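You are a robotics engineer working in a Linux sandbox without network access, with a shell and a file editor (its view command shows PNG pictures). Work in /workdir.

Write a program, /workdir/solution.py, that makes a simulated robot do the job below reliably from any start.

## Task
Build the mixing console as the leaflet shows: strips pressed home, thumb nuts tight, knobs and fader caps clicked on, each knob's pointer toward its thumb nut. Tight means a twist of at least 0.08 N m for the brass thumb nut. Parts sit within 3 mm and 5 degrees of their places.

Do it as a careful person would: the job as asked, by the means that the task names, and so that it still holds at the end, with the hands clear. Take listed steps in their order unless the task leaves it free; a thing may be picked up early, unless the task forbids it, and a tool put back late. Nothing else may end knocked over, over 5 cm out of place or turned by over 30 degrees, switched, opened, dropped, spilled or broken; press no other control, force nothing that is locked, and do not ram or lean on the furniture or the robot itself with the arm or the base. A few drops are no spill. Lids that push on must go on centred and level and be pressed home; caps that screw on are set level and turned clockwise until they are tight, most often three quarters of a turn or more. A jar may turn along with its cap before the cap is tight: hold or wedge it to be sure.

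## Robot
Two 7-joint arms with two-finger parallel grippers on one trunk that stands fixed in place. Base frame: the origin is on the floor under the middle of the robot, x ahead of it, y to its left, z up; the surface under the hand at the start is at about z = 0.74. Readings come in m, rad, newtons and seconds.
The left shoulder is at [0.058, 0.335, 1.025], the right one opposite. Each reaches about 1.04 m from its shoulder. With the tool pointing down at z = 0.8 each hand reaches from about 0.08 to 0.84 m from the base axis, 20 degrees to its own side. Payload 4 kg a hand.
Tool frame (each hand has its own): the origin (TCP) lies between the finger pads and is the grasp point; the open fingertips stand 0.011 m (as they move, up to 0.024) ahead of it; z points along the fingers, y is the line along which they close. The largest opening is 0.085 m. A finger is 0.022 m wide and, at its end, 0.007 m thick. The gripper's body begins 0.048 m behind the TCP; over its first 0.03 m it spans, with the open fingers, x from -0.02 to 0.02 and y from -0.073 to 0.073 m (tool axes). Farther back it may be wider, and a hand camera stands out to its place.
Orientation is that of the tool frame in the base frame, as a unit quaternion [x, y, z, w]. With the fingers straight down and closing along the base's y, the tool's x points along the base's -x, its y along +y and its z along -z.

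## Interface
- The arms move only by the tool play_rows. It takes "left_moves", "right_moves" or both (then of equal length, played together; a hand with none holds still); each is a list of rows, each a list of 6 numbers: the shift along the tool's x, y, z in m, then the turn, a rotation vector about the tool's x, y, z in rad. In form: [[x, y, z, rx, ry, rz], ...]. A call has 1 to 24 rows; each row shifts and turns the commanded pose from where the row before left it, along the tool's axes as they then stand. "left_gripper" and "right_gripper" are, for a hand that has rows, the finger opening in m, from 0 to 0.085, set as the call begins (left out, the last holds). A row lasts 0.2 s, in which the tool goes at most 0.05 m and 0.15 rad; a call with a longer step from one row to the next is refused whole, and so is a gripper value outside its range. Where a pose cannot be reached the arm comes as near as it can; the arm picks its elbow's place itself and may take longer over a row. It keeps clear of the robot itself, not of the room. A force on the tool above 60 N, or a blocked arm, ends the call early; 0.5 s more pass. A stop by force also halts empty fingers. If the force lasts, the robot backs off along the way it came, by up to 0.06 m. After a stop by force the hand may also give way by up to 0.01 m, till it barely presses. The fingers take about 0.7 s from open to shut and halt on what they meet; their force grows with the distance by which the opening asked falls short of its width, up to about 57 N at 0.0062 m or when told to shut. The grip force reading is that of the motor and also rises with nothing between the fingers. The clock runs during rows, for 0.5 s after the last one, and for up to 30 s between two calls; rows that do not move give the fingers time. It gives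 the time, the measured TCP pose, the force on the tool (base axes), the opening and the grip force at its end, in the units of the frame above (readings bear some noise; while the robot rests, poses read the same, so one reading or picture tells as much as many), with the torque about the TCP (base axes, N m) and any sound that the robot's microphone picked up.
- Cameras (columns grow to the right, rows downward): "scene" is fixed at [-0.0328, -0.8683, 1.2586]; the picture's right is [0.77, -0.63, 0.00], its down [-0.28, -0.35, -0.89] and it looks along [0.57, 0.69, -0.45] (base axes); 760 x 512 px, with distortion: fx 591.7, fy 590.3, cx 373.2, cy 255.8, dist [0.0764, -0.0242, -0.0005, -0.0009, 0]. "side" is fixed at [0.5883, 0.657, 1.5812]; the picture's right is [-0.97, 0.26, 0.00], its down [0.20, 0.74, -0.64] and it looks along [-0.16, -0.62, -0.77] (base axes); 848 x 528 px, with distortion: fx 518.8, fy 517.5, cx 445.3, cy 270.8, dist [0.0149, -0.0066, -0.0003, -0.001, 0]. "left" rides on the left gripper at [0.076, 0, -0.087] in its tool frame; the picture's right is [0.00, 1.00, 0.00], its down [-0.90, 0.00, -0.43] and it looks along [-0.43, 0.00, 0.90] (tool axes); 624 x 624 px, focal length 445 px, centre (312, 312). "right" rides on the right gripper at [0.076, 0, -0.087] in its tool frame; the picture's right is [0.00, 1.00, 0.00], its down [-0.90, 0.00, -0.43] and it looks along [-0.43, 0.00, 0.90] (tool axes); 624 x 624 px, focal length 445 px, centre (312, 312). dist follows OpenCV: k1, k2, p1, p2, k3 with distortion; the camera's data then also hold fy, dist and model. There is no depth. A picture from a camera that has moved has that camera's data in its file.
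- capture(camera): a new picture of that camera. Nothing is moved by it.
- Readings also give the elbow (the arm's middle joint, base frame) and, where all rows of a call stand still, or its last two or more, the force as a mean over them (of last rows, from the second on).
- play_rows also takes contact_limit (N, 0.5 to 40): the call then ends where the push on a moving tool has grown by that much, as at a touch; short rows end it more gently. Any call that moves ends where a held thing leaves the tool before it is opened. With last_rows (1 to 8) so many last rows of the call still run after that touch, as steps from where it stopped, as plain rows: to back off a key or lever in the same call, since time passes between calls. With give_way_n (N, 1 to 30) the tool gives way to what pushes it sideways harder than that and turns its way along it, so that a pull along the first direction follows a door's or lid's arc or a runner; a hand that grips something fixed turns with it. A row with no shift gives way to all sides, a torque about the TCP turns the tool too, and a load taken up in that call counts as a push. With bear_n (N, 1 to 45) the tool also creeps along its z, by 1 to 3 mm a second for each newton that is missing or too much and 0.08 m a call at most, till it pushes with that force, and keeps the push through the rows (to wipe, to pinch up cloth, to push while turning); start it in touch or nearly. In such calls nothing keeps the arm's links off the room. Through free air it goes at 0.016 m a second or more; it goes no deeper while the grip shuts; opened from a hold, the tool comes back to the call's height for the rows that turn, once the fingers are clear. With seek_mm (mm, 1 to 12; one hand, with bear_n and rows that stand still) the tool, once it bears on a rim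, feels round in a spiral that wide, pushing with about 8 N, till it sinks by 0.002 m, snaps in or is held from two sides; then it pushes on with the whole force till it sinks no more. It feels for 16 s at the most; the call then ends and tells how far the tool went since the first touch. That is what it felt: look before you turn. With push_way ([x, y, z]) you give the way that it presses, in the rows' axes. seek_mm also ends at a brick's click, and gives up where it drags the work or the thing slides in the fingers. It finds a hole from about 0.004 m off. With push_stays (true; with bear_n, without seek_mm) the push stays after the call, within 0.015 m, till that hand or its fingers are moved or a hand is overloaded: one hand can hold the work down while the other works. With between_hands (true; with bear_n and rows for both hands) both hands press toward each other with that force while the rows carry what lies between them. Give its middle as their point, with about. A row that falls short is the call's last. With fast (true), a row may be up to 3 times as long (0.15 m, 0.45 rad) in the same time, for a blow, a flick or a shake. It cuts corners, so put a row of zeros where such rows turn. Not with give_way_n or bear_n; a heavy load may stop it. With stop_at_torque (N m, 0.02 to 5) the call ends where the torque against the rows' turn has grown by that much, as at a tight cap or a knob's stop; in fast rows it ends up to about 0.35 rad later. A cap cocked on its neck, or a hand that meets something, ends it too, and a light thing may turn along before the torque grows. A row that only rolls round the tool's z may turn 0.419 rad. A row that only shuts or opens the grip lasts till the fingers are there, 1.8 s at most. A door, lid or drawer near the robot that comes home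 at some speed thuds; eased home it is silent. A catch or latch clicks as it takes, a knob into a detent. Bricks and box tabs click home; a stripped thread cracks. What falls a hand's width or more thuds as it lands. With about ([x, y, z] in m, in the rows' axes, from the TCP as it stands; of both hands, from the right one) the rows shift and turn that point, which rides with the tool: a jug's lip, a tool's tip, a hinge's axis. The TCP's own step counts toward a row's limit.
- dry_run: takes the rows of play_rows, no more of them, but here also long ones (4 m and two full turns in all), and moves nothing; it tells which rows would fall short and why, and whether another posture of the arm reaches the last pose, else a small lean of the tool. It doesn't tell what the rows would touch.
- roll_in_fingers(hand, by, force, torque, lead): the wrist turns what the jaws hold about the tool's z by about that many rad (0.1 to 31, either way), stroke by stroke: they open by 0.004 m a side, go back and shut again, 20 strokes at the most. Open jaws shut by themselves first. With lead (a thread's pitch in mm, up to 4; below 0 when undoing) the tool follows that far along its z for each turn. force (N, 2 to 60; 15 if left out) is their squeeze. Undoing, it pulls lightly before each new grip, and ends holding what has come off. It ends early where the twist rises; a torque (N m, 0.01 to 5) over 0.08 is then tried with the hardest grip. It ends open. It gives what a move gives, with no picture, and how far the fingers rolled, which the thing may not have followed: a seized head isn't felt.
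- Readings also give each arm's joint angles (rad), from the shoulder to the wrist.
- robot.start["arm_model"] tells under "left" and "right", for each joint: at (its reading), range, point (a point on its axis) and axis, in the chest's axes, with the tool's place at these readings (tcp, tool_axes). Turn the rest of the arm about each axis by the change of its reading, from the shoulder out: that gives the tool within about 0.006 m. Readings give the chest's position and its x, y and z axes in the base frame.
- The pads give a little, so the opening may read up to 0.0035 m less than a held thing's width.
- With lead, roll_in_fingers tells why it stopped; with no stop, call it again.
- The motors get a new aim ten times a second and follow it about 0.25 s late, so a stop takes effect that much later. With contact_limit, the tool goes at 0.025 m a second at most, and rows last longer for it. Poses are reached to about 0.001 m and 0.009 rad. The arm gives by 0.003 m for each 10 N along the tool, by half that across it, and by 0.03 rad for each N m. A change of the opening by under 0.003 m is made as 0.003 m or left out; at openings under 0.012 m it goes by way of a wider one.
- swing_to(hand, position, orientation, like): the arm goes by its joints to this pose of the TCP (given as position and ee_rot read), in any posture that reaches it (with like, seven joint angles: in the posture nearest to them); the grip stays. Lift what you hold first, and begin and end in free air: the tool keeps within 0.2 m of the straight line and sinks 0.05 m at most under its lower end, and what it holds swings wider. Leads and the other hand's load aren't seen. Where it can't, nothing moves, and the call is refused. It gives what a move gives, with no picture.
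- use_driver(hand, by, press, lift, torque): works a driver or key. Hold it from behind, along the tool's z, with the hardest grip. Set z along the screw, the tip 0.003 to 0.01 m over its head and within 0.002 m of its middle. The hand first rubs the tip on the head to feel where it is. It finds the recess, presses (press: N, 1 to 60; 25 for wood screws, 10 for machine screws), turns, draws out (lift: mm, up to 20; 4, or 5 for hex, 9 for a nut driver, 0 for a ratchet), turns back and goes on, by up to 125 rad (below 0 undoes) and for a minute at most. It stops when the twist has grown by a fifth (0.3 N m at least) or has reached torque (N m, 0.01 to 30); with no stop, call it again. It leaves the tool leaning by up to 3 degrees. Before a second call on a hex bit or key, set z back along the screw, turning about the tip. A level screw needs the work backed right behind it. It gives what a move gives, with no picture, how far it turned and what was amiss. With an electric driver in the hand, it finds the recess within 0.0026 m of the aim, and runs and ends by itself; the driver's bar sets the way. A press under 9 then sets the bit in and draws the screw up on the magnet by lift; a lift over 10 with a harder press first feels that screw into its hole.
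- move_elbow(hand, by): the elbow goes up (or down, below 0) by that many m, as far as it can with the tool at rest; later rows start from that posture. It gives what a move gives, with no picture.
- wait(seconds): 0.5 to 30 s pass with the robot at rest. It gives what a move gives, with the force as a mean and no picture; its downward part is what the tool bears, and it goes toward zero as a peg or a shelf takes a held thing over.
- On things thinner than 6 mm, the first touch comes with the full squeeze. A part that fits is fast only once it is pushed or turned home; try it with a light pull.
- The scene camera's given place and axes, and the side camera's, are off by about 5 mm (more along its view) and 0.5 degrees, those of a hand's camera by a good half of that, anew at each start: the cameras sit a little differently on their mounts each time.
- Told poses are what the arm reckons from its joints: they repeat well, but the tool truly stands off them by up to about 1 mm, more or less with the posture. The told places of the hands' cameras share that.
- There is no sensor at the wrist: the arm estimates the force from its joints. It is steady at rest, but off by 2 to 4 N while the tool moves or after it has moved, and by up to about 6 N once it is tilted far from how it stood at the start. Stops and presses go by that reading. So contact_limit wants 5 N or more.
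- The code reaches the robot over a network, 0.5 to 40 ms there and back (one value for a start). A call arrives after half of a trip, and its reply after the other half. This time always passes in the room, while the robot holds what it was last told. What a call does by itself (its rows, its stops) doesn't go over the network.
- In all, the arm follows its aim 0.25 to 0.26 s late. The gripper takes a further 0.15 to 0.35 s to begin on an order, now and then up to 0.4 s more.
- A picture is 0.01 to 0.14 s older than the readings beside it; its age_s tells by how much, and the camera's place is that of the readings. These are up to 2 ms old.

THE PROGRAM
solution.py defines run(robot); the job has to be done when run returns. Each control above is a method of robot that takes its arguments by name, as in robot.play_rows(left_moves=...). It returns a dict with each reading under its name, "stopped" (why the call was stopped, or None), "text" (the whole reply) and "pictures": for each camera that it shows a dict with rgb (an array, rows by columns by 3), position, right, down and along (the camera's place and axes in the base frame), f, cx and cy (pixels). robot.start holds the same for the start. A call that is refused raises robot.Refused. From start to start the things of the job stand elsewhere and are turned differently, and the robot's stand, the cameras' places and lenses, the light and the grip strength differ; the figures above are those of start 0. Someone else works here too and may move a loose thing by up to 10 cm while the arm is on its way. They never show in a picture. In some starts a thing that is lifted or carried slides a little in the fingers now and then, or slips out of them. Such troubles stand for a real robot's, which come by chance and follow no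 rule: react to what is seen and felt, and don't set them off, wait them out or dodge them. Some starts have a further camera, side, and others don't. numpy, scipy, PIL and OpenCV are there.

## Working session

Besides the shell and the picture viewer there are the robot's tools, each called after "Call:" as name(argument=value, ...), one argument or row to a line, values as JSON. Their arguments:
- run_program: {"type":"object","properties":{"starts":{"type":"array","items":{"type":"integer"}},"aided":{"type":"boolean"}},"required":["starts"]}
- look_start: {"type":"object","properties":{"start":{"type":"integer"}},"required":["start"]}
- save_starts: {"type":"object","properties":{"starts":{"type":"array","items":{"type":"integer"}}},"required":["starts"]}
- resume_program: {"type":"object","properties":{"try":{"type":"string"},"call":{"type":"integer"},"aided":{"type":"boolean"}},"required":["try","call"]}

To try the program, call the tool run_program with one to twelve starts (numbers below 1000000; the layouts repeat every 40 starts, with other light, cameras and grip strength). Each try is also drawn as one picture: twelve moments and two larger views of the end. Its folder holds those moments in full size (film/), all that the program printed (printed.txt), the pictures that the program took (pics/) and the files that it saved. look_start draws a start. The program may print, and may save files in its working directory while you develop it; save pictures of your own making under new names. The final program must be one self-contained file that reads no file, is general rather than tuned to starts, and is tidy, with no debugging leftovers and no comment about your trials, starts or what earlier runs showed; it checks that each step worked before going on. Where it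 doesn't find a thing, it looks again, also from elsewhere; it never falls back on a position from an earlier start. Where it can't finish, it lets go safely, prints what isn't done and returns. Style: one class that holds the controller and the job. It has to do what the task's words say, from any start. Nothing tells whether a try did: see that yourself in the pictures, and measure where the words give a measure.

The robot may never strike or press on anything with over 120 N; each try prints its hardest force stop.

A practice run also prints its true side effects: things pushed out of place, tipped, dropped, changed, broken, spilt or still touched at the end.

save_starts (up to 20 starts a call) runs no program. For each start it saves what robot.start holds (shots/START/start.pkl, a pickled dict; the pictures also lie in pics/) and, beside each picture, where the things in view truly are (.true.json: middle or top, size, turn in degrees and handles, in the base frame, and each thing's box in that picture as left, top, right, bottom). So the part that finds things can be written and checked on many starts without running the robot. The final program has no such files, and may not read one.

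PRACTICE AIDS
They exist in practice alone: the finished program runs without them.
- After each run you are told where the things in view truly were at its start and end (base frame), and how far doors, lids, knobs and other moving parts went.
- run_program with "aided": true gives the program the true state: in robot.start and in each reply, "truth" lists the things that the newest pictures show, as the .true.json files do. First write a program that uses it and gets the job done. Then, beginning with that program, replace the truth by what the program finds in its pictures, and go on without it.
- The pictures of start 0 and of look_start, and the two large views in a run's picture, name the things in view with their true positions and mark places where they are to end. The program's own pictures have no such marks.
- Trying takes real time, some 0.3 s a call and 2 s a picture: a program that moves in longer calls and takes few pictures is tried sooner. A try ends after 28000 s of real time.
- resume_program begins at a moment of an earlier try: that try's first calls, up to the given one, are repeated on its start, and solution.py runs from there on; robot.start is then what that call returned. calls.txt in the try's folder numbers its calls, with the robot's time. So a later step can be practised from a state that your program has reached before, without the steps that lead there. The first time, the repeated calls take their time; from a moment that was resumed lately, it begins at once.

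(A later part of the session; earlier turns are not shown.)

```bash
cd /workdir; wc -l src/*.py dev/*.py; cat src/e_job.py
```

```text
   318 src/a_shapes.py
   161 src/b_vision.py
   423 src/c_find.py
   324 src/d_plan.py
   634 src/e_job.py
    51 dev/ba.py
    88 dev/base.py
     8 dev/build.py
    39 dev/colstat.py
    17 dev/crops.py
    23 dev/dims.py
    56 dev/exp_phys.py
    66 dev/exp_phys2.py
    72 dev/exp_phys3.py
    17 dev/exp_survey.py
     8 dev/layouts.py
    11 dev/m1.py
    11 dev/m2.py
    16 dev/m3.py
     8 dev/m4.py
    30 dev/meas.py
    15 dev/mont.py
    21 dev/reach.py
    10 dev/sh.py
    12 dev/t1.py
    18 dev/t10.py
    21 dev/t11.py
    17 dev/t12.py
    28 dev/t13.py
    26 dev/t14.py
    22 dev/t2.py
    22 dev/t3.py
    11 dev/t4.py
    17 dev/t5.py
    14 dev/t6.py
    24 dev/t7.py
    16 dev/t8.py
     7 dev/t9.py
    39 dev/vt.py
    65 dev/wrap.py
    62 dev/x1.py
  2848 total


# The job

# Left-hand poses (x, y, z, forward lean, spin) from which its camera covers its half of the bench.
SURVEY = ((0.60, 0.14, 1.12, 0.12, 0.0), (0.63, 0.35, 1.12, 0.12, 0.45), (0.44, 0.34, 1.15, -0.15, 0.6))
SEARCH_SPOTS = [(x, y) for y, xs in zip((0.5, 0.17, -0.17, -0.5), [(0.35, 0.6, 0.85), (0.85, 0.6, 0.35)] * 2) for x in xs]
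SEATS = list(product(STEPS, COLOURS))
GRIPPED_PUSH, FULL_PUSH = 27.0, 52.0  # N; under more than the first, a small part slides between the fingers.
PUSH_GIVE = 0.65 * MM  # The most that the arm gives for each newton.
NUT_TORQUE = 0.16


def name_of(kind, bay):
    return f"thumb nut of the {COLOURS[bay]} strip" if kind == "nut" else f"{COLOURS[bay]} {kind}"


def family(kind, colour):
    """What a part has in common with those that it may be mistaken for."""
    return hue(kind, colour), kind == "strip"


def without(things, thing):
    return [other for other in things if other is not thing]


def is_near(frame, other, distance, angle):
    change = inverse(frame) @ other
    return np.linalg.norm(change[:3, 3]) < distance and np.linalg.norm(rotation_vector(change[:3, :3])) < angle


class ConsoleBuilder:
    """Drives the two arms, one at a time, and keeps a map of where every thing is."""

    def __init__(self, robot):
        self.robot, self.state = robot, robot.start
        self.hand, self.sounds = None, ""
        self.mounts, self.tones = {hand: np.eye(4) for hand in HANDS}, {}
        self.console = self.leaflet = self.bench = self.held = None
        self.loose, self.fitted = [], {}
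        self.lead = None  # Where a part was last lost from the map.
        self.blanks = []  # Places where a close look showed nothing.
        self.misgrips = []  # Tool poses at which a grip failed.

    # Moving

    def call(self, control, **arguments):
        self.state = getattr(self.robot, control)(**arguments)
        self.sounds += "".join(line for line in self.state["text"].splitlines() if line.startswith("heard"))
        return self.state

    def tool(self):
        return pose(Rotation.from_quat(self.state[self.hand + "_ee_rot"]).as_matrix(), self.state[self.hand + "_position"])

    def roll(self, hand):
        return self.state[hand + "_joint angles"][6] * (1 if hand == "left" else -1)

    def opening(self):
        return round(max(self.state[self.hand + "_width"], 0), 3)

    def force(self):
        return np.array(self.state[self.hand + "_wrist_force"])

    def play(self, rows, opening=None, **options):
        """Plays rows on the working hand, in as many calls as they need; False if it was stopped."""
        if opening is not None:
            options[self.hand + "_gripper"] = float(opening)
        for first in range(0, len(rows), 24):
            options[self.hand + "_moves"] = np.array(rows[first:first + 24], float).tolist()
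            stopped = self.call("play_rows", **options)["stopped"]
            self.check_hold()
            if stopped:
                return False
        return True

    def check_hold(self):
        """Raises if the held part has left the fingers or turned over between them."""
        gone = "left the tool" in self.state["text"] or self.opening() < 3 * MM
        if self.held and (gone or abs(self.opening() - self.held.width) > 3 * MM):
            kind, self.held.width = self.held.kind, self.opening()
            if gone:
                self.held = None
                self.lose_track(self.tool()[:3, 3])
            raise RuntimeError(f"the {kind} has slipped")

    def glide(self, frames, opening=None, stride=0.048, **options):
        """Moves the tool straight from pose to pose; False if it was stopped."""
        rows, here = [], self.tool()
        for frame in frames:
            shift, turn = frame[:3, 3] - here[:3, 3], rotation_vector(here[:3, :3].T @ frame[:3, :3])
            count = int(max(np.linalg.norm(shift) / stride, np.linalg.norm(turn) / 0.148)) + 1
            rows += [np.r_[shift @ here[:3, :3] @ rotation(turn * i / count), turn] / count for i in range(count)]
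            here = frame
        return self.play(rows, opening, **options)

    def nudge(self, shift):
        """Shifts the tool's aim, which a blocked tool turns into a push."""
        return self.play([np.r_[shift @ self.tool()[:3, :3], 0, 0, 0]])

    def settle(self, frame):
        """Brings the tool to a pose nearby as exactly as it will go."""
        for _ in range(3):
            self.glide([frame])
            error = inverse(self.tool()) @ frame
            if np.linalg.norm(error[:2, 3]) < 0.3 * MM and np.linalg.norm(rotation_vector(error[:3, :3])) < 0.005:
                break

    def feel(self, frame, limit=6.0, stride=0.004):
        """Moves slowly to a pose; False if the tool met something on the way."""
        return self.glide([frame], stride=stride, contact_limit=limit)

    def grip(self, opening):
        self.play([np.zeros(6)], opening)

    def load(self, opening=0):
        """Points on the hand and on what it holds, in the tool's frame."""
        points = shape("hand", max(self.opening(), opening)).surface
        return np.vstack([points, apply(self.held.frame, self.held.shape.surface)]) if self.held else points

    def floor(self):
        """A plan of the heights over the table that the hand and its load have to keep."""
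        heights = height_plan(self.assembly() + self.loose if self.console else [])
        return np.maximum(cv2.dilate(heights, np.ones((9, 9), np.uint8)) + 0.009, 0.026 if self.held else 0.095)

    def travel(self, goal, opening=None):
        """Takes the tool to a pose by a route over all things, and checks that it got there."""
        for attempt in range(2):
            if attempt:
                self.straighten()
            route = plan_route(self.hand, self.tool(), goal, self.roll(self.hand), self.load(opening or 0), self.floor(),
                               [self.leaflet] if self.leaflet else [], self.held is not None)
            if route and not self.glide(route, opening, 0.034 if self.held else 0.048):
                raise RuntimeError("the hand met something on its way")
            if is_near(self.tool(), goal, 5 * MM, 0.04):
                return
        raise RuntimeError("the hand did not get to where it was sent")

    def straighten(self):
        """Brings the arm back into the posture that it started in."""
        start, hand = self.robot.start, self.hand
        self.glide([shifted(self.tool(), 0.1 * UP)])
        self.call("swing_to", hand=hand, position=list(start[hand + "_position"]),
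                  orientation=list(start[hand + "_ee_rot"]), like=list(start[hand + "_joint angles"]))

    def park(self):
        """Takes the working hand out to its own side."""
        place = np.array([0.47, np.sign(SHOULDERS[self.hand][1]) * 0.6, 0.98])
        self.travel(vantage(self.hand, place, 0, np.clip(self.roll(self.hand), -1.5, 1.5), []))

    def use(self, hand):
        if self.hand not in (None, hand):
            self.park()
        self.hand = hand

    def effort(self, hand, frames):
        """A cost for getting a hand to poses, and for gripping where that has failed before."""
        repeats = sum(np.abs((frames - failed) * [1, 1, 1, 25]).max((-1, -2)) < 0.3 for failed in self.misgrips)
        return 0.8 * (hand != self.hand) + 0.1 * np.abs(posture(hand, frames).roll - self.roll(hand)) + 4 * repeats

    # Looking

    def assembly(self):
        return [self.console] + [moved(part, self.console.frame @ part.frame) for part in self.fitted.values()]

    def fixed(self):
        return self.assembly() + ([self.leaflet] if self.leaflet else [])

    def large_things(self):
        return self.fixed() + [part for part in self.loose if part.kind == "strip"]

    def picture(self):
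        return self.robot.capture(camera=self.hand)["pictures"][self.hand], make_thing("hand", self.opening(), self.tool())

    def look(self):
        picture, hand = self.picture()
        return make_view(picture, self.mounts[self.hand], self.tones[self.hand], hand)

    def look_at(self, point, distance, roll):
        """A view of a place by whichever hand has the easier way there, or None."""
        frames = {hand: vantage(hand, point, distance, roll, self.large_things())
                  for hand in ([self.hand] if self.held else HANDS)}
        hands = [hand for hand in frames if frames[hand] is not None]
        if not hands:
            return None
        self.use(min(hands, key=lambda hand: self.effort(hand, frames[hand]) + 8 * frames[hand][2, 2]))
        self.travel(frames[self.hand], None if self.held else 0.085)
        return self.look()

    def rolls(self):
        """Wrist rolls for views from three sides, the nearest first."""
        return np.array([2.1, 0, -2.1]) * np.copysign(1, self.roll(self.hand))

    def sweep(self, hand, poses, ahead):
        """Views of the bench from one hand; they also give the table's tone in its camera."""
        self.hand, side = hand, np.sign(SHOULDERS[hand][1])
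        shots = [self.picture()]
        for x, y, z, lean, spin in poses:
            self.travel(tool_frame([x + ahead, side * y, z, 0, -lean, side * spin]), 0.085)
            shots.append(self.picture())
        self.tones[hand] = table_tone([picture for picture, _ in shots])
        return [make_view(picture, self.mounts[hand], self.tones[hand], fingers) for picture, fingers in shots]

    def calibrate(self, hand, views):
        """Finds how the hand's camera really sits, from views of the console at three wrist rolls."""
        self.use(hand)
        views = list(views)
        for distance in (0.17, 0.22):
            for roll in self.rolls():
                frame = vantage(hand, middle(self.console) + 0.02 * UP, distance, roll, self.fixed())
                if frame is not None:
                    self.travel(frame)
                    views.append(self.look())
            fit = fit_edges(views, [self.console], [], [0.006, 0.006, 0, 0, 0, 0.02], (16, 9, 5, 3),
                            mount_slack=[0.005] * 3 + [0.01] * 3)
            if fit.share > 0.45:
                self.console, self.mounts[hand] = moved(self.console, fit.frame), self.mounts[hand] @ fit.mount
                return [moved(view, view.frame @ fit.mount) for view in views]
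        raise RuntimeError(f"the {hand} camera's views of the console do not agree")

    def survey(self):
        """Finds the console and the leaflet, calibrates the cameras and maps the parts."""
        for ahead in (0, -0.06):
            views = {"right": self.sweep("right", SURVEY, ahead), "left": self.sweep("left", SURVEY[::-1], ahead)}
            self.console = find_console(views["left"] + views["right"])
            if self.console:
                break
            self.park()
        else:
            raise RuntimeError("the console is not in sight")
        self.leaflet = find_leaflet(views["left"] + views["right"], [self.console])
        self.hand = "right"
        self.take_in(self.calibrate("left", views["left"]) + self.calibrate("right", views["right"]))
        self.search(SEATS, rolls=(0,))
        corners = np.vstack([apply(thing.frame, thing.shape.corners) for thing in [self.console, *self.loose]])
        self.bench = cv2.convexHull(corners[:, :2].astype(np.float32))[:, 0].astype(float)

    def wanted(self, colour):
        """The kinds of small part that show in a colour and are still to be fitted."""
        return [kind for kind in PARTS if any(hue(kind, bay) == colour and (kind, bay) not in self.fitted for bay in COLOURS)]

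    def candidates(self, kind, bay):
        """The parts in the map that would do for a seat: those on the console first, then the nearest."""
        parts = [part for part in self.loose if part.sure and part.kind == kind and part.colour in (bay, None)]
        return sorted(parts, key=lambda part: np.linalg.norm(middle(part) - self.tool()[:3, 3]) - 100 * clearance(part))

    def surplus(self, kind, bay):
        """How many more parts of a sort the map holds than are still needed."""
        bays = COLOURS if kind == "nut" else [bay]
        return len(self.candidates(kind, bay)) - sum((kind, other) not in self.fitted for other in bays)

    def lose_track(self, place):
        self.lead, self.blanks = place, []

    def take_in(self, views):
        """Brings the map up to date: forgets parts that are gone, and adds or corrects those in view."""
        for view in views:
            self.loose = [part for part in self.loose if not is_gone(view, part, self.fixed() + self.loose)]
        for colour in set(COLOURS) - {thing.colour for thing in self.large_things() if thing.kind == "strip"}:
            strip = find_strip(views, colour, self.large_things())
            self.loose += [strip] if strip else []
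        for view in views:
            for blob in part_blobs(view, self.large_things()):
                old = [part for part in self.loose if family(part.kind, part.colour) == (blob.colour, False)
                       and np.linalg.norm((middle(part) - blob.place)[:2]) < 0.015]
                if (self.wanted(blob.colour) and all(np.linalg.norm(blank - blob.place) > 0.015 for blank in self.blanks)
                        and all(part.doubt > 0.05 + range_doubt(view, blob.place) for part in old)):
                    new = identify(view, blob, self.wanted(blob.colour), self.large_things())
                    if all(new.doubt < part.doubt for part in old):
                        self.loose = reduce(without, old, self.loose) + [new]

    def inspect(self, part):
        """Looks closely at a doubtful part from three sides, and corrects the map."""
        place, colour, is_strip = handle(part), *family(part.kind, part.colour)
        rolls = [*self.rolls(), *self.rolls()[::-2] / 2]
        looks = (self.look_at(place, distance + 0.06 * is_strip, roll) for distance in (0.1, 0.18) for roll in rolls)
        views = list(islice(filter(None, looks), 3))
        self.loose = without(self.loose, part)
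        others, seen = self.fixed() + [other for other in self.loose if other.sure], None
        if views and is_strip:
            seen = inspect_strip(views, colour, place, others)
< truncated lines 324-378 >
... def examine(self, part):
        """Measures a loose part from where the hand is; None if it does not lie as the map has it."""
        view, others = self.look(), self.fixed() + without(self.loose, part)
        if part.kind == "strip":
            seen = examine_strip(view, part, others)
        else:
            seen = examine_part(view, part, self.wanted(hue(part.kind, part.colour)), others)
        if seen is None:
            part.sure, part.doubt = False, 0
            self.lose_track(handle(part))
        else:
            seen.doubt = 0
            self.loose = without(self.loose, part) + [seen]
        self.take_in([view])
        return seen

    # Handling

    def pick(self, part, plan):
        """Grips a part; False if it lies otherwise than planned, so that a new plan is needed."""
        self.use(plan.hand)
        grasp, expected = plan.grasp, part.frame @ plan.grasp.frame
        self.travel(backed(expected, HOVER), grasp.opening)
        part = self.examine(part)
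        if part is None or not is_near(expected, part.frame @ grasp.frame, 0.012, 0.25):
            return False
        frame = part.frame @ grasp.frame
        self.glide([backed(frame, HOVER), backed(frame, 0.045)])
        self.settle(backed(frame, 0.022))
        if self.feel(frame) or is_near(self.tool(), frame, 2.5 * MM, 0.05):
            self.grip(0)
            if abs(self.opening() - grasp.width) < 1.8 * MM:
                self.loose, self.sounds = without(self.loose, part), ""
                self.held = moved(part, shifted(inverse(grasp.frame), (inverse(self.tool()) @ frame)[:3, 3] * [1, 0, 1]))
                self.held.width, self.held.grasp = self.opening(), grasp
                return True
            self.grip(grasp.opening)
        self.misgrips.append(frame)
        self.glide([backed(frame, HOVER)])
        part = self.examine(part)
        if part is not None:
            part.sure = False
        return False

    def let_go(self, play):
        """Opens the fingers a little and draws the hand back along them."""
        width, self.held = self.held.width, None
        self.grip(width + play)
        self.glide([backed(self.tool(), 0.045)])

    def leave(self, frame):
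        """Lets go of the held part, which stays loose in this pose."""
        self.loose.append(moved(self.held, frame))
        self.let_go(self.held.grasp.opening - self.held.grasp.width)

    def set_down(self, rest):
        """Puts the held part on the bench."""
        self.travel(shifted(rest, 0.026 * UP) @ inverse(self.held.frame))
        if self.held.kind == "strip":
            self.measure_held(self.look())
        self.glide([shifted(rest, 0.01 * UP) @ inverse(self.held.frame)])
        self.feel(shifted(rest, -0.004 * UP) @ inverse(self.held.frame), 5.0, 0.002)
        self.leave(rest)

    def put_aside(self):
        """Gets rid of the held part: on a free place of the bench, or else gently where it is."""
        part, choice = moved(self.held, self.tool() @ self.held.frame), [(0, self.hand, self.held.grasp)]
        for underside in self.held.grasp.rests.values():
            plan = plan_rest(part, choice, choice, underside, self.bench, self.fixed() + self.loose)
            if plan is not None:
                return self.set_down(plan.rest)
        self.feel(shifted(self.tool(), -clearance(part) * UP))
        self.leave(self.tool() @ self.held.frame)

    def measure_held(self, view):
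        """Measures how the part sits in the fingers; gives the share of its edges that agree."""
        tool = view.hand.frame
        fit = fit_in_hand(view, moved(self.held, tool @ self.held.frame), self.fixed() + self.loose)
        self.held = moved(self.held, inverse(tool) @ fit.frame)
        return fit.share

    def seat_in(self, view, kind, bay, others):
        """The pose of a seat; that of a knob or cap is taken from its own strip, as a view shows it."""
        seat = self.console.frame @ seat_of(kind, bay)
        if kind in ("strip", "nut"):
            return seat
        assembly = self.assembly()
        strip = next(thing for thing in assembly if (thing.kind, thing.colour) == ("strip", bay))
        fit = fit_edges([view], [strip], without(assembly, strip) + others, [0.3 * MM, 0.3 * MM, 0, 0, 0, 0.002], (3,))
        return fit.frame @ inverse(strip.frame) @ seat

    def aim(self, bay):
        """From one picture of both: the tool pose that puts the held part into its seat."""
        view = self.look()
        if not self.locate_console(view):
            raise RuntimeError("the console has moved")
        if self.measure_held(view) < 0.4:
            raise RuntimeError(f"the {self.held.kind} sits askew in the fingers")
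        part = moved(self.held, view.hand.frame @ self.held.frame)
        seat = self.seat_in(view, part.kind, bay, [part])
        if part.kind == "nut":
            seat = pose(yawed(np.arctan2(part.frame[1, 0], part.frame[0, 0])), seat[:3, 3])
        return seat @ inverse(self.held.frame)

    def height_over(self, frame):
        return self.tool()[2, 3] - frame[2, 3]

    def insert(self, bay):
        """Lowers the held part into its bay or onto its stud, shaft or lever; gives the tool's pose at the seat."""
        kind, entry = self.held.kind, ENTRY[self.held.kind]
        goal = self.console.frame @ seat_of(kind, bay) @ inverse(self.held.frame)
        self.travel(aloft(self.hand, goal, self.load(), self.floor()))
        self.feel(shifted(goal, (entry + 0.006) * UP), stride=0.006)
        misses = 0
        for _ in range(20):
            goal = self.aim(bay)
            error = np.linalg.norm((goal - self.tool())[:2, 3]) + 0.06 * np.linalg.norm((goal - self.tool())[:2, 0])
            reach, angle = 0.5 * MM * np.sqrt(max(misses - 1, 0)), 2.4 * misses
            goal = shifted(goal, reach * np.array([np.cos(angle), np.sin(angle), 0]))
            self.settle(shifted(goal, (entry + 0.003) * UP))
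            if error > 0.003 + reach:
                continue
            self.feel(shifted(goal, -0.001 * UP), 8.0)
            if entry - 2.4 * MM < self.height_over(goal) < entry - 0.9 * MM:
                self.feel(shifted(self.tool(), -self.height_over(goal) * UP), 12.0)
            early = self.height_over(goal) - entry
            if early < -2.4 * MM:
                return goal
            self.glide([shifted(self.tool(), 0.004 * UP)])
            misses += 1
            if early > 2 * MM:
                self.held, misses = moved(self.held, shifted(self.held.frame, early * UP)), 0
        raise RuntimeError(f"the {kind} does not go on")

    def press(self, limit):
        """Pushes straight down, harder step by step, until something snaps home; then eases off."""
        rest, start, aim = self.force(), self.tool()[:3, 3], np.zeros(3)
        while "snap" not in self.sounds and self.force()[2] - rest[2] < limit and -aim[2] < 0.012 + 1.3 * limit * PUSH_GIVE:
            step = np.r_[(self.force() - rest)[:2] * 0.3 * MM, -3 * MM]
            aim += step
            if not self.nudge(step):
                return
        load = self.force()[2] - rest[2]
        if load > 3:
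            self.nudge((self.tool()[:3, 3] - start - aim) * (1 - 3 / load))

    def press_top(self, part):
        """Pushes a part into its seat with the closed fingertips."""
        top = apply(part.frame, np.array([0, TAB_Y * MM * (part.kind == "strip"), part.shape.corners[-1, 2]]))
        frame = pose(yawed(tool_numbers(self.tool())[5]) @ DOWN, top + tip_reach(0) * UP)
        self.grip(0)
        self.settle(shifted(frame, 0.01 * UP))
        self.feel(shifted(frame, -0.002 * UP))
        self.press(FULL_PUSH)
        self.glide([backed(self.tool(), 0.03)], 0.03)

    def screw(self, goal):
        """Turns the held nut down its stud; True if it is tight at its seat.  If it binds above that, it is undone."""
        self.held = None
        for _ in range(4):
            reply = self.call("roll_in_fingers", hand=self.hand, by=31.0, force=20.0, torque=NUT_TORQUE, lead=1.0)
            if "twist" in reply["text"] or "hold nothing" in reply["text"]:
                break
        tight = "twist" in reply["text"]
        if tight and self.height_over(goal) > 3.5 * MM:
            self.call("roll_in_fingers", hand=self.hand, by=-25.0, force=40.0, lead=-1.0)
            self.feel(goal)
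            tight = False
        self.grip(PARTS["nut"].width * MM + 0.008)
        self.glide([backed(self.tool(), 0.045)])
        return tight

    def drive_home(self, bay, goal):
        """Presses or screws home the held part, which sits on its seat, and checks it."""
        part = moved(self.held, self.console.frame @ seat_of(self.held.kind, bay))
        if part.kind == "nut":
            home = self.screw(goal)
        else:
            self.press(FULL_PUSH if part.kind == "strip" else GRIPPED_PUSH)
            self.let_go(0.008)
            if "snap" not in self.sounds:
                self.press_top(part)
            home = "snap" in self.sounds
        if not home:
            part.sure = False
            self.loose.append(part)
            raise RuntimeError(f"the {part.kind} did not go home")
        self.check_seat(part, bay)

    def check_seat(self, part, bay):
        """Looks whether a part sits in its seat, and turns a knob until its pointer is right."""
        for _ in range(4):
            view = self.look()
            self.locate_console(view)
            seat = self.seat_in(view, part.kind, bay, [part])
            fit = fit_seated(view, moved(part, seat), self.assembly() + self.loose)
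            error = inverse(seat) @ fit.frame
            if fit.share < 0.35 or np.linalg.norm(error[:3, 3]) > 3.5 * MM:
                self.lose_track(seat[:3, 3])
                raise RuntimeError(f"the {part.kind} is not in its seat")
            turn = np.arctan2(error[1, 0], error[0, 0])
            if "knob" not in part.kind or abs(turn) < 0.06:
                self.fitted[part.kind, bay] = moved(part, seat_of(part.kind, bay))
                return
            self.twist(seat @ part.grasp.frame, part.grasp.width, np.clip(-turn, -0.35, 0.35))
        raise RuntimeError("its pointer is not toward the thumb nut")

    def twist(self, frame, width, angle):
        """Grips a fitted knob at a tool pose and turns it."""
        self.settle(backed(frame, 0.022))
        self.feel(frame)
        self.grip(0)
        self.glide([pose(yawed(angle) @ self.tool()[:3, :3], self.tool()[:3, 3])])
        self.grip(width + 0.008)
        self.glide([backed(self.tool(), 0.045)])

    def bring(self, kind, bay):
        """Fetches a part, by way of other places on the bench if need be, and fits it."""
        for _ in range(10):
            self.search([(kind, bay)])
            seat, parts = self.console.frame @ seat_of(kind, bay), self.candidates(kind, bay)
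            plans = ((part, plan_part(part, seat, self.fixed(), self.loose, self.bench, self.effort)) for part in parts)
            part, plan = next(((part, plan) for part, plan in plans if plan), (None, None))
            if plan is None:
                for part in parts:
                    part.sure = False
                raise RuntimeError("the hands cannot get at it" if parts else "it is not in sight")
            if not self.pick(part, plan):
                continue
            if self.feel(shifted(self.tool(), 0.02 * UP), 15.0, 0.01):
                if plan.rest is None:
                    return self.drive_home(bay, self.insert(bay))
                self.set_down(plan.rest)
            elif np.linalg.norm((part.frame - seat)[:2, 3]) < 3 * MM and is_upright(part):
                self.sounds = "snap"
                return self.drive_home(bay, pose(self.tool()[:3, :3], seat[:3, 3] + plan.grasp.frame[2, 3] * UP))
            else:
                self.misgrips.append(self.tool())
                self.leave(part.frame)
        raise RuntimeError("it could not be picked up")

    def back_off(self):
        """After a failure: gets the hand free and empty, and makes sure of the console."""
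        self.glide([shifted(self.tool(), (0.005 if self.held else 0.05) * UP)])
        if self.lead is None or self.held or np.linalg.norm(self.lead - middle(self.console)) < 0.2:
            self.recover_console()
        if self.held:
            self.put_aside()

    def draw_console_near(self):
        """Slides the console a little by a wall between its bays, if the arms would not reach all its seats."""
        home = self.console.frame
        for _ in range(3):
            if worst_stretch(self.console.frame) < FULL_STRETCH - 4 * MM:
                return
            goal = plan_console(self.console, home, self.loose)
            walls = [pose(yawed(flip) @ DOWN, (x * MM, y * MM, 0.062))
                     for x, y, flip in product((-69, -27, 15), (-40, -5, 30), (np.pi / 2, -np.pi / 2))]
            _, hand, wall = min(((max(working_strain(hand, frame @ wall) for frame in (self.console.frame, goal))
                                  + 30 * np.linalg.norm(wall[:2, 3]), hand, wall) for hand in HANDS for wall in walls),
                                key=lambda option: option[0])
            self.use(hand)
            self.travel(backed(self.console.frame @ wall, HOVER), 0.022)
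            if self.locate_console(self.look()):
                self.settle(backed(self.console.frame @ wall, 0.02))
                if self.feel(self.console.frame @ wall):
                    self.grip(0)
                    self.glide([goal @ wall], stride=0.004)
                    self.console = moved(self.console, self.tool() @ inverse(wall))
                    self.grip(0.022)
                self.glide([backed(self.tool(), 0.05)])
            self.recover_console()

    def attempt(self, action, *arguments):
        """Runs an action; if it fails, says why and gives False."""
        try:
            action(*arguments)
            return True
        except (RuntimeError, self.robot.Refused) as trouble:
            print(f"{name_of(*arguments)}: {trouble}" if arguments else trouble)
            return False

    def build(self):
        """Does the leaflet's steps in their order and says what is left undone."""
        if self.attempt(self.survey):
            self.attempt(self.draw_console_near)
            for kind in STEPS:
                for bay, _ in product(COLOURS, range(5)):
                    if (kind, bay) not in self.fitted and not self.attempt(self.bring, kind, bay):
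                        if not self.attempt(self.back_off) and self.held:
                            self.attempt(self.put_aside)
                if any((kind, bay) not in self.fitted for bay in COLOURS):
                    break
        self.attempt(self.park)
        undone = [name_of(*seat) for seat in SEATS if seat not in self.fitted]
        print("Not done: " + ", ".join(undone) if undone else "The console is built.")


def run(robot):
    ConsoleBuilder(robot).build()
```

```bash
cd /workdir; cat dev/wrap.py dev/build.py dev/vt.py
```

```text
import pickle, time, traceback, sys
np.set_printoptions(suppress=True, linewidth=220, precision=1)
LOG = open("log.txt", "w")
def log(*a):
    print(*a, file=LOG); LOG.flush()
def yaw_of(f): return np.degrees(np.arctan2(-f[0, 1], f[1, 1]))
def brief(f): return "[%.1f %.1f %.1f|%.1f t%.1f]" % (*(f[:3, 3] * 1000), yaw_of(f), np.degrees(np.arccos(min(1, abs(f[2, 2])))))
def pack(t):
    if isinstance(t, SimpleNamespace): return {k: v for k, v in vars(t).items() if k != "shape"} | {"_thing": 1}
    if isinstance(t, list): return [pack(x) for x in t]
    if isinstance(t, dict): return {k: pack(v) for k, v in t.items()}
    return t
def unpack(t):
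    if isinstance(t, dict) and "_thing" in t: return SimpleNamespace(**{k: v for k, v in t.items() if k != "_thing"}, shape=shape(t["kind"], t["colour"]))
    if isinstance(t, list): return [unpack(x) for x in t]
    if isinstance(t, dict): return {k: unpack(v) for k, v in t.items()}
    return t
_fit_edges = fit_edges
def fit_edges(views, group, others, slack, *a, **k):
    r = _fit_edges(views, group, others, slack, *a, **k)
    log("      fit", group[0].kind, r.shift * 1000, r.count, "%.2f" % r.share)
    return r
class Dev(ConsoleBuilder):
    calls = 0; pics = 0; t0 = time.time()
    def snapshot(self): return pack({k: v for k, v in vars(self).items() if k not in ("robot", "state")})
    def call(self, control, **a):
        r = super().call(control, **a); self.calls += 1; h = self.hand
        extra = [l[:110] for l in r["text"].split("\n") if l and not l.startswith(("left", "right", "chest", "time_s", "truth"))]
        log("   c%d t%.0f %s n%d %s" % (self.calls, r["time_s"], h[0], len(a.get(h + "_moves", [])), "L" if "contact_limit" in a else ""), brief(self.tool()), "w%.1f" % (r[h + "_width"] * 1000), self.force(), "q%.1f,%.1f,%.1f r%.2f/%.2f" % (*r[h + "_joint angles"][:3], self.roll(h), posture(h, self.tool()).roll), extra or "")
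        return r
    def picture(self):
        o = self.robot.capture(camera=self.hand); p = o["pictures"][self.hand]; self.calls += 1; self.pics += 1
        hand = make_thing("hand", self.opening(), self.tool())
        pickle.dump(dict(pic={k: v for k, v in p.items() if k != "rgb"}, png=cv2.imencode(".png", p["rgb"])[1], tool=self.tool(), opening=self.opening(), state=self.snapshot(), truth=o.get("truth"), by=sys._getframe(2).f_code.co_name), open("v%03d.pkl" % self.pics, "wb"))
        log("   c%d PIC v%03d" % (self.calls, self.pics), sys._getframe(2).f_code.co_name)
        return p, hand
    def bring(self, kind, bay):
        log("== bring", kind, COLOURS[bay], "call", self.calls, "real %.0f" % (time.time() - self.t0))
        pickle.dump(self.snapshot(), open("s%04d.pkl" % self.calls, "wb"))
        try: return super().bring(kind, bay)
        except Exception as e:
            log("!! ", repr(e)); raise
    def pick(self, part, plan):
        log(" pick", part.kind, brief(part.frame), plan.hand, "tool", brief(part.frame @ plan.grasp.frame), "rest", None if plan.rest is None else brief(plan.rest))
        r = super().pick(part, plan)
        if not r: log(" REPLAN")
        return r
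    def aim(self, bay):
        g = super().aim(bay)
        log("  aim", None if g is None else (brief(g), "held", brief(self.held.frame)))
        return g
    def survey(self):
        super().survey()
        log("survey", brief(self.console.frame), self.leaflet and brief(self.leaflet.frame), len(self.loose), {h: (m[:3, 3] * 1000, rotation_vector(m[:3, :3]) * 1000) for h, m in self.mounts.items()})
        pickle.dump(self.snapshot(), open("map.pkl", "wb"))
        print("survey", len(self.loose), "t", self.state["time_s"], "real %.0f" % (time.time() - self.t0))
def run(robot):
    d = Dev(robot)
    try:
        MAIN(d)
    except Exception:
        log(traceback.format_exc()); print(traceback.format_exc()[-700:])
    print("t", d.state["time_s"], "real %.0f" % (time.time() - d.t0), "calls", d.calls)
import sys,glob,os
src=''.join(open(f).read() for f in sorted(glob.glob('/workdir/src/?_*.py')))
if len(sys.argv)>1:
    src+=open('/workdir/dev/wrap.py').read()
    if len(sys.argv)>2: src+='SAVED=%r\n'%open(sys.argv[2],'rb').read()+'def restore(d):\n    vars(d).update(unpack(pickle.loads(SAVED)))\n'
    src+=open(sys.argv[1]).read() if os.path.exists(sys.argv[1]) else 'def MAIN(d):\n    '+sys.argv[1].replace('\\n','\n    ')+'\n'
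compile(src,'solution.py','exec')
open('/workdir/solution.py','w').write(src); print(len(src.splitlines()),'lines')
import sys,pickle,glob,json,time
exec(''.join(open(f'/workdir/src/{n}.py').read() for n in ('a_shapes','b_vision','c_find','d_plan')))
np.set_printoptions(suppress=True,linewidth=200,precision=3)
def load(f): return pickle.load(open(f,'rb'))
def view_of(pic,tone,mount=np.eye(4),hand=None):
    if 'tcp' in pic:
        p,R=pic['tcp']; h=hand or ('left' if np.allclose(pic['reading']['left_position'],p) else 'right'); w=pic['reading'][h+'_width']
    else: p,R,w=pic['_tcp']
    return make_view(pic,mount,tone,make_thing('hand',round(max(w,0),3),pose(R,p)))
def overlay(view,things,others=(),scale=2,reach=3,crop=None):
    im=cv2.resize(view.rgb.astype(np.uint8)[:,:,::-1],None,fx=scale,fy=scale,interpolation=cv2.INTER_CUBIC)
    for t in things:
        e=find_edges(view,[t],[o for o in list(things)+list(others) if o is not t],reach)
        for p,f,g in zip(project(view,e.points),e.found,e.good):
            q=tuple(int(v) for v in np.round(((p+0.5)*scale-0.5)*16)); 
            ok=g and np.linalg.norm(p-f)<1.2
            cv2.circle(im,q,14,(0,255,0) if ok else (255,0,255),-1,cv2.LINE_AA,4)
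    return im
def survey_pics(s):
    st=load(f'/workdir/shots/{s}/start.pkl'); out={}
    for h in HANDS:
        p=dict(st['pictures'][h]); p['_tcp']=(np.array(st[h+'_position']),Rotation.from_quat(st[h+'_ee_rot']).as_matrix(),0.085)
        out[h]=[p]+[load(f'/workdir/runs/008_start{s}/s{k}{h[0]}.pkl') for k in range(3)]
    return out
def truth(s):
    return json.load(open(f'/workdir/shots/{s}/pics/000_scene.true.json'))['things']
PAL=np.array([[200,180,130],[255,0,0],[255,255,0],[0,200,0],[0,0,255],[170,170,200],[120,50,20],[40,40,40]],np.uint8)
def unpack(t):
    if isinstance(t, dict) and "_thing" in t: return SimpleNamespace(**{k: v for k, v in t.items() if k != "_thing"}, shape=shape(t["kind"], t["colour"]))
    if isinstance(t, list): return [unpack(x) for x in t]
    if isinstance(t, dict): return {k: unpack(v) for k, v in t.items()}
    return t
def yaw_of(f): return np.degrees(np.arctan2(-f[0, 1], f[1, 1]))
def brief(f): return "[%.1f %.1f %.1f|%.1f t%.1f]" % (*(f[:3, 3] * 1000), yaw_of(f), np.degrees(np.arccos(min(1, abs(f[2, 2])))))
def replay(run,n):
    d=load(f'/workdir/runs/{run}/v{n:03d}.pkl'); S=SimpleNamespace(**unpack(d['state'])); pic=dict(d['pic'],rgb=cv2.imdecode(d['png'],1))
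    S.assembly=[S.console]+[moved(p,S.console.frame@p.frame) for p in S.fitted.values()]
    S.fixed=S.assembly+([S.leaflet] if S.leaflet else []); S.truth=d['truth']; S.by=d['by']
    return make_view(pic,S.mounts[S.hand],S.tones[S.hand],make_thing('hand',d['opening'],d['tool'])),S
```

```bash
cd /workdir; sed -n 268,335p src/e_job.py
```

```text
                    if all(new.doubt < part.doubt for part in old):
                        self.loose = reduce(without, old, self.loose) + [new]

    def inspect(self, part):
        """Looks closely at a doubtful part from three sides, and corrects the map."""
        place, colour, is_strip = handle(part), *family(part.kind, part.colour)
        rolls = [*self.rolls(), *self.rolls()[::-2] / 2]
        looks = (self.look_at(place, distance + 0.06 * is_strip, roll) for distance in (0.1, 0.18) for roll in rolls)
        views = list(islice(filter(None, looks), 3))
        self.loose = without(self.loose, part)
        others, seen = self.fixed() + [other for other in self.loose if other.sure], None
        if views and is_strip:
            seen = inspect_strip(views, colour, place, others)
        elif views and self.wanted(colour):
            seen = inspect_part(views, colour, self.wanted(colour), place, others)
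        if seen is None:
            self.blanks.append(place)
            return
        seen.sure, seen.doubt = True, 0
        self.loose = [other for other in self.loose if np.linalg.norm(handle(other) - handle(seen)) > 0.012] + [seen]

    def clear_doubts(self, seats):
        """Inspects what may be mistaken in the map while parts for these seats are lacking; False if some still are."""
        while True:
            lacking = {family(*seat) for seat in seats if self.surplus(*seat) < 0}
            suspects = [part for part in self.loose if family(part.kind, part.colour) in lacking
                        and (not part.sure or part.doubt > 0 and self.surplus(part.kind, part.colour) > 0)]
            if not suspects:
                return not lacking
            self.inspect(min(suspects, key=lambda part: (part.sure, np.linalg.norm(middle(part) - self.tool()[:3, 3]))))

    def search(self, seats, rolls=(0, 2.1, -2.1)):
        """Looks for lacking parts: round the place where one was lost, then over the whole bench from other sides."""
        looks = list(product(rolls, SEARCH_SPOTS))
        if self.lead is not None:
            near = sorted(SEARCH_SPOTS, key=lambda spot: np.linalg.norm(spot - self.lead[:2]))[:3]
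            looks = [*product(self.rolls(), [self.lead[:2]]), *product(rolls, near), *looks]
        for roll, spot in looks:
            if self.clear_doubts(seats):
                return
            view = self.look_at(np.r_[spot, TABLE_Z], 0.26, roll)
            if view is not None:
                self.take_in([view])
        self.clear_doubts(seats)

    def locate_console(self, view):
        """Measures the console's pose anew; False if the view does not show it where it was."""
        others = self.loose + ([moved(self.held, view.hand.frame @ self.held.frame)] if self.held else [])
        fit = fit_edges([view], self.assembly(), others, [0.003, 0.003, 0.001, 0, 0, 0.01], (12, 6, 3))
        if fit.count < 80 or fit.share < 0.42:
            return False
        self.console = moved(self.console, fit.frame)
        return True

    def recover_console(self):
        """Looks at the console from afar, in case it has moved."""
        for roll in self.rolls():
            view = self.look_at(middle(self.console), 0.28, roll)
            found, mapped = view and find_console([view]), self.console
            if found:
                found = moved(found, shifted(found.frame, UP * (TABLE_Z - found.frame[2, 3])))
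                self.console = mapped if is_near(found.frame, mapped.frame, 5 * MM, 0.04) else found
                if self.locate_console(view):
                    return self.take_in([] if self.held else [view])
                self.console = mapped
        raise RuntimeError("the console is not where it was")

    def examine(self, part):
```

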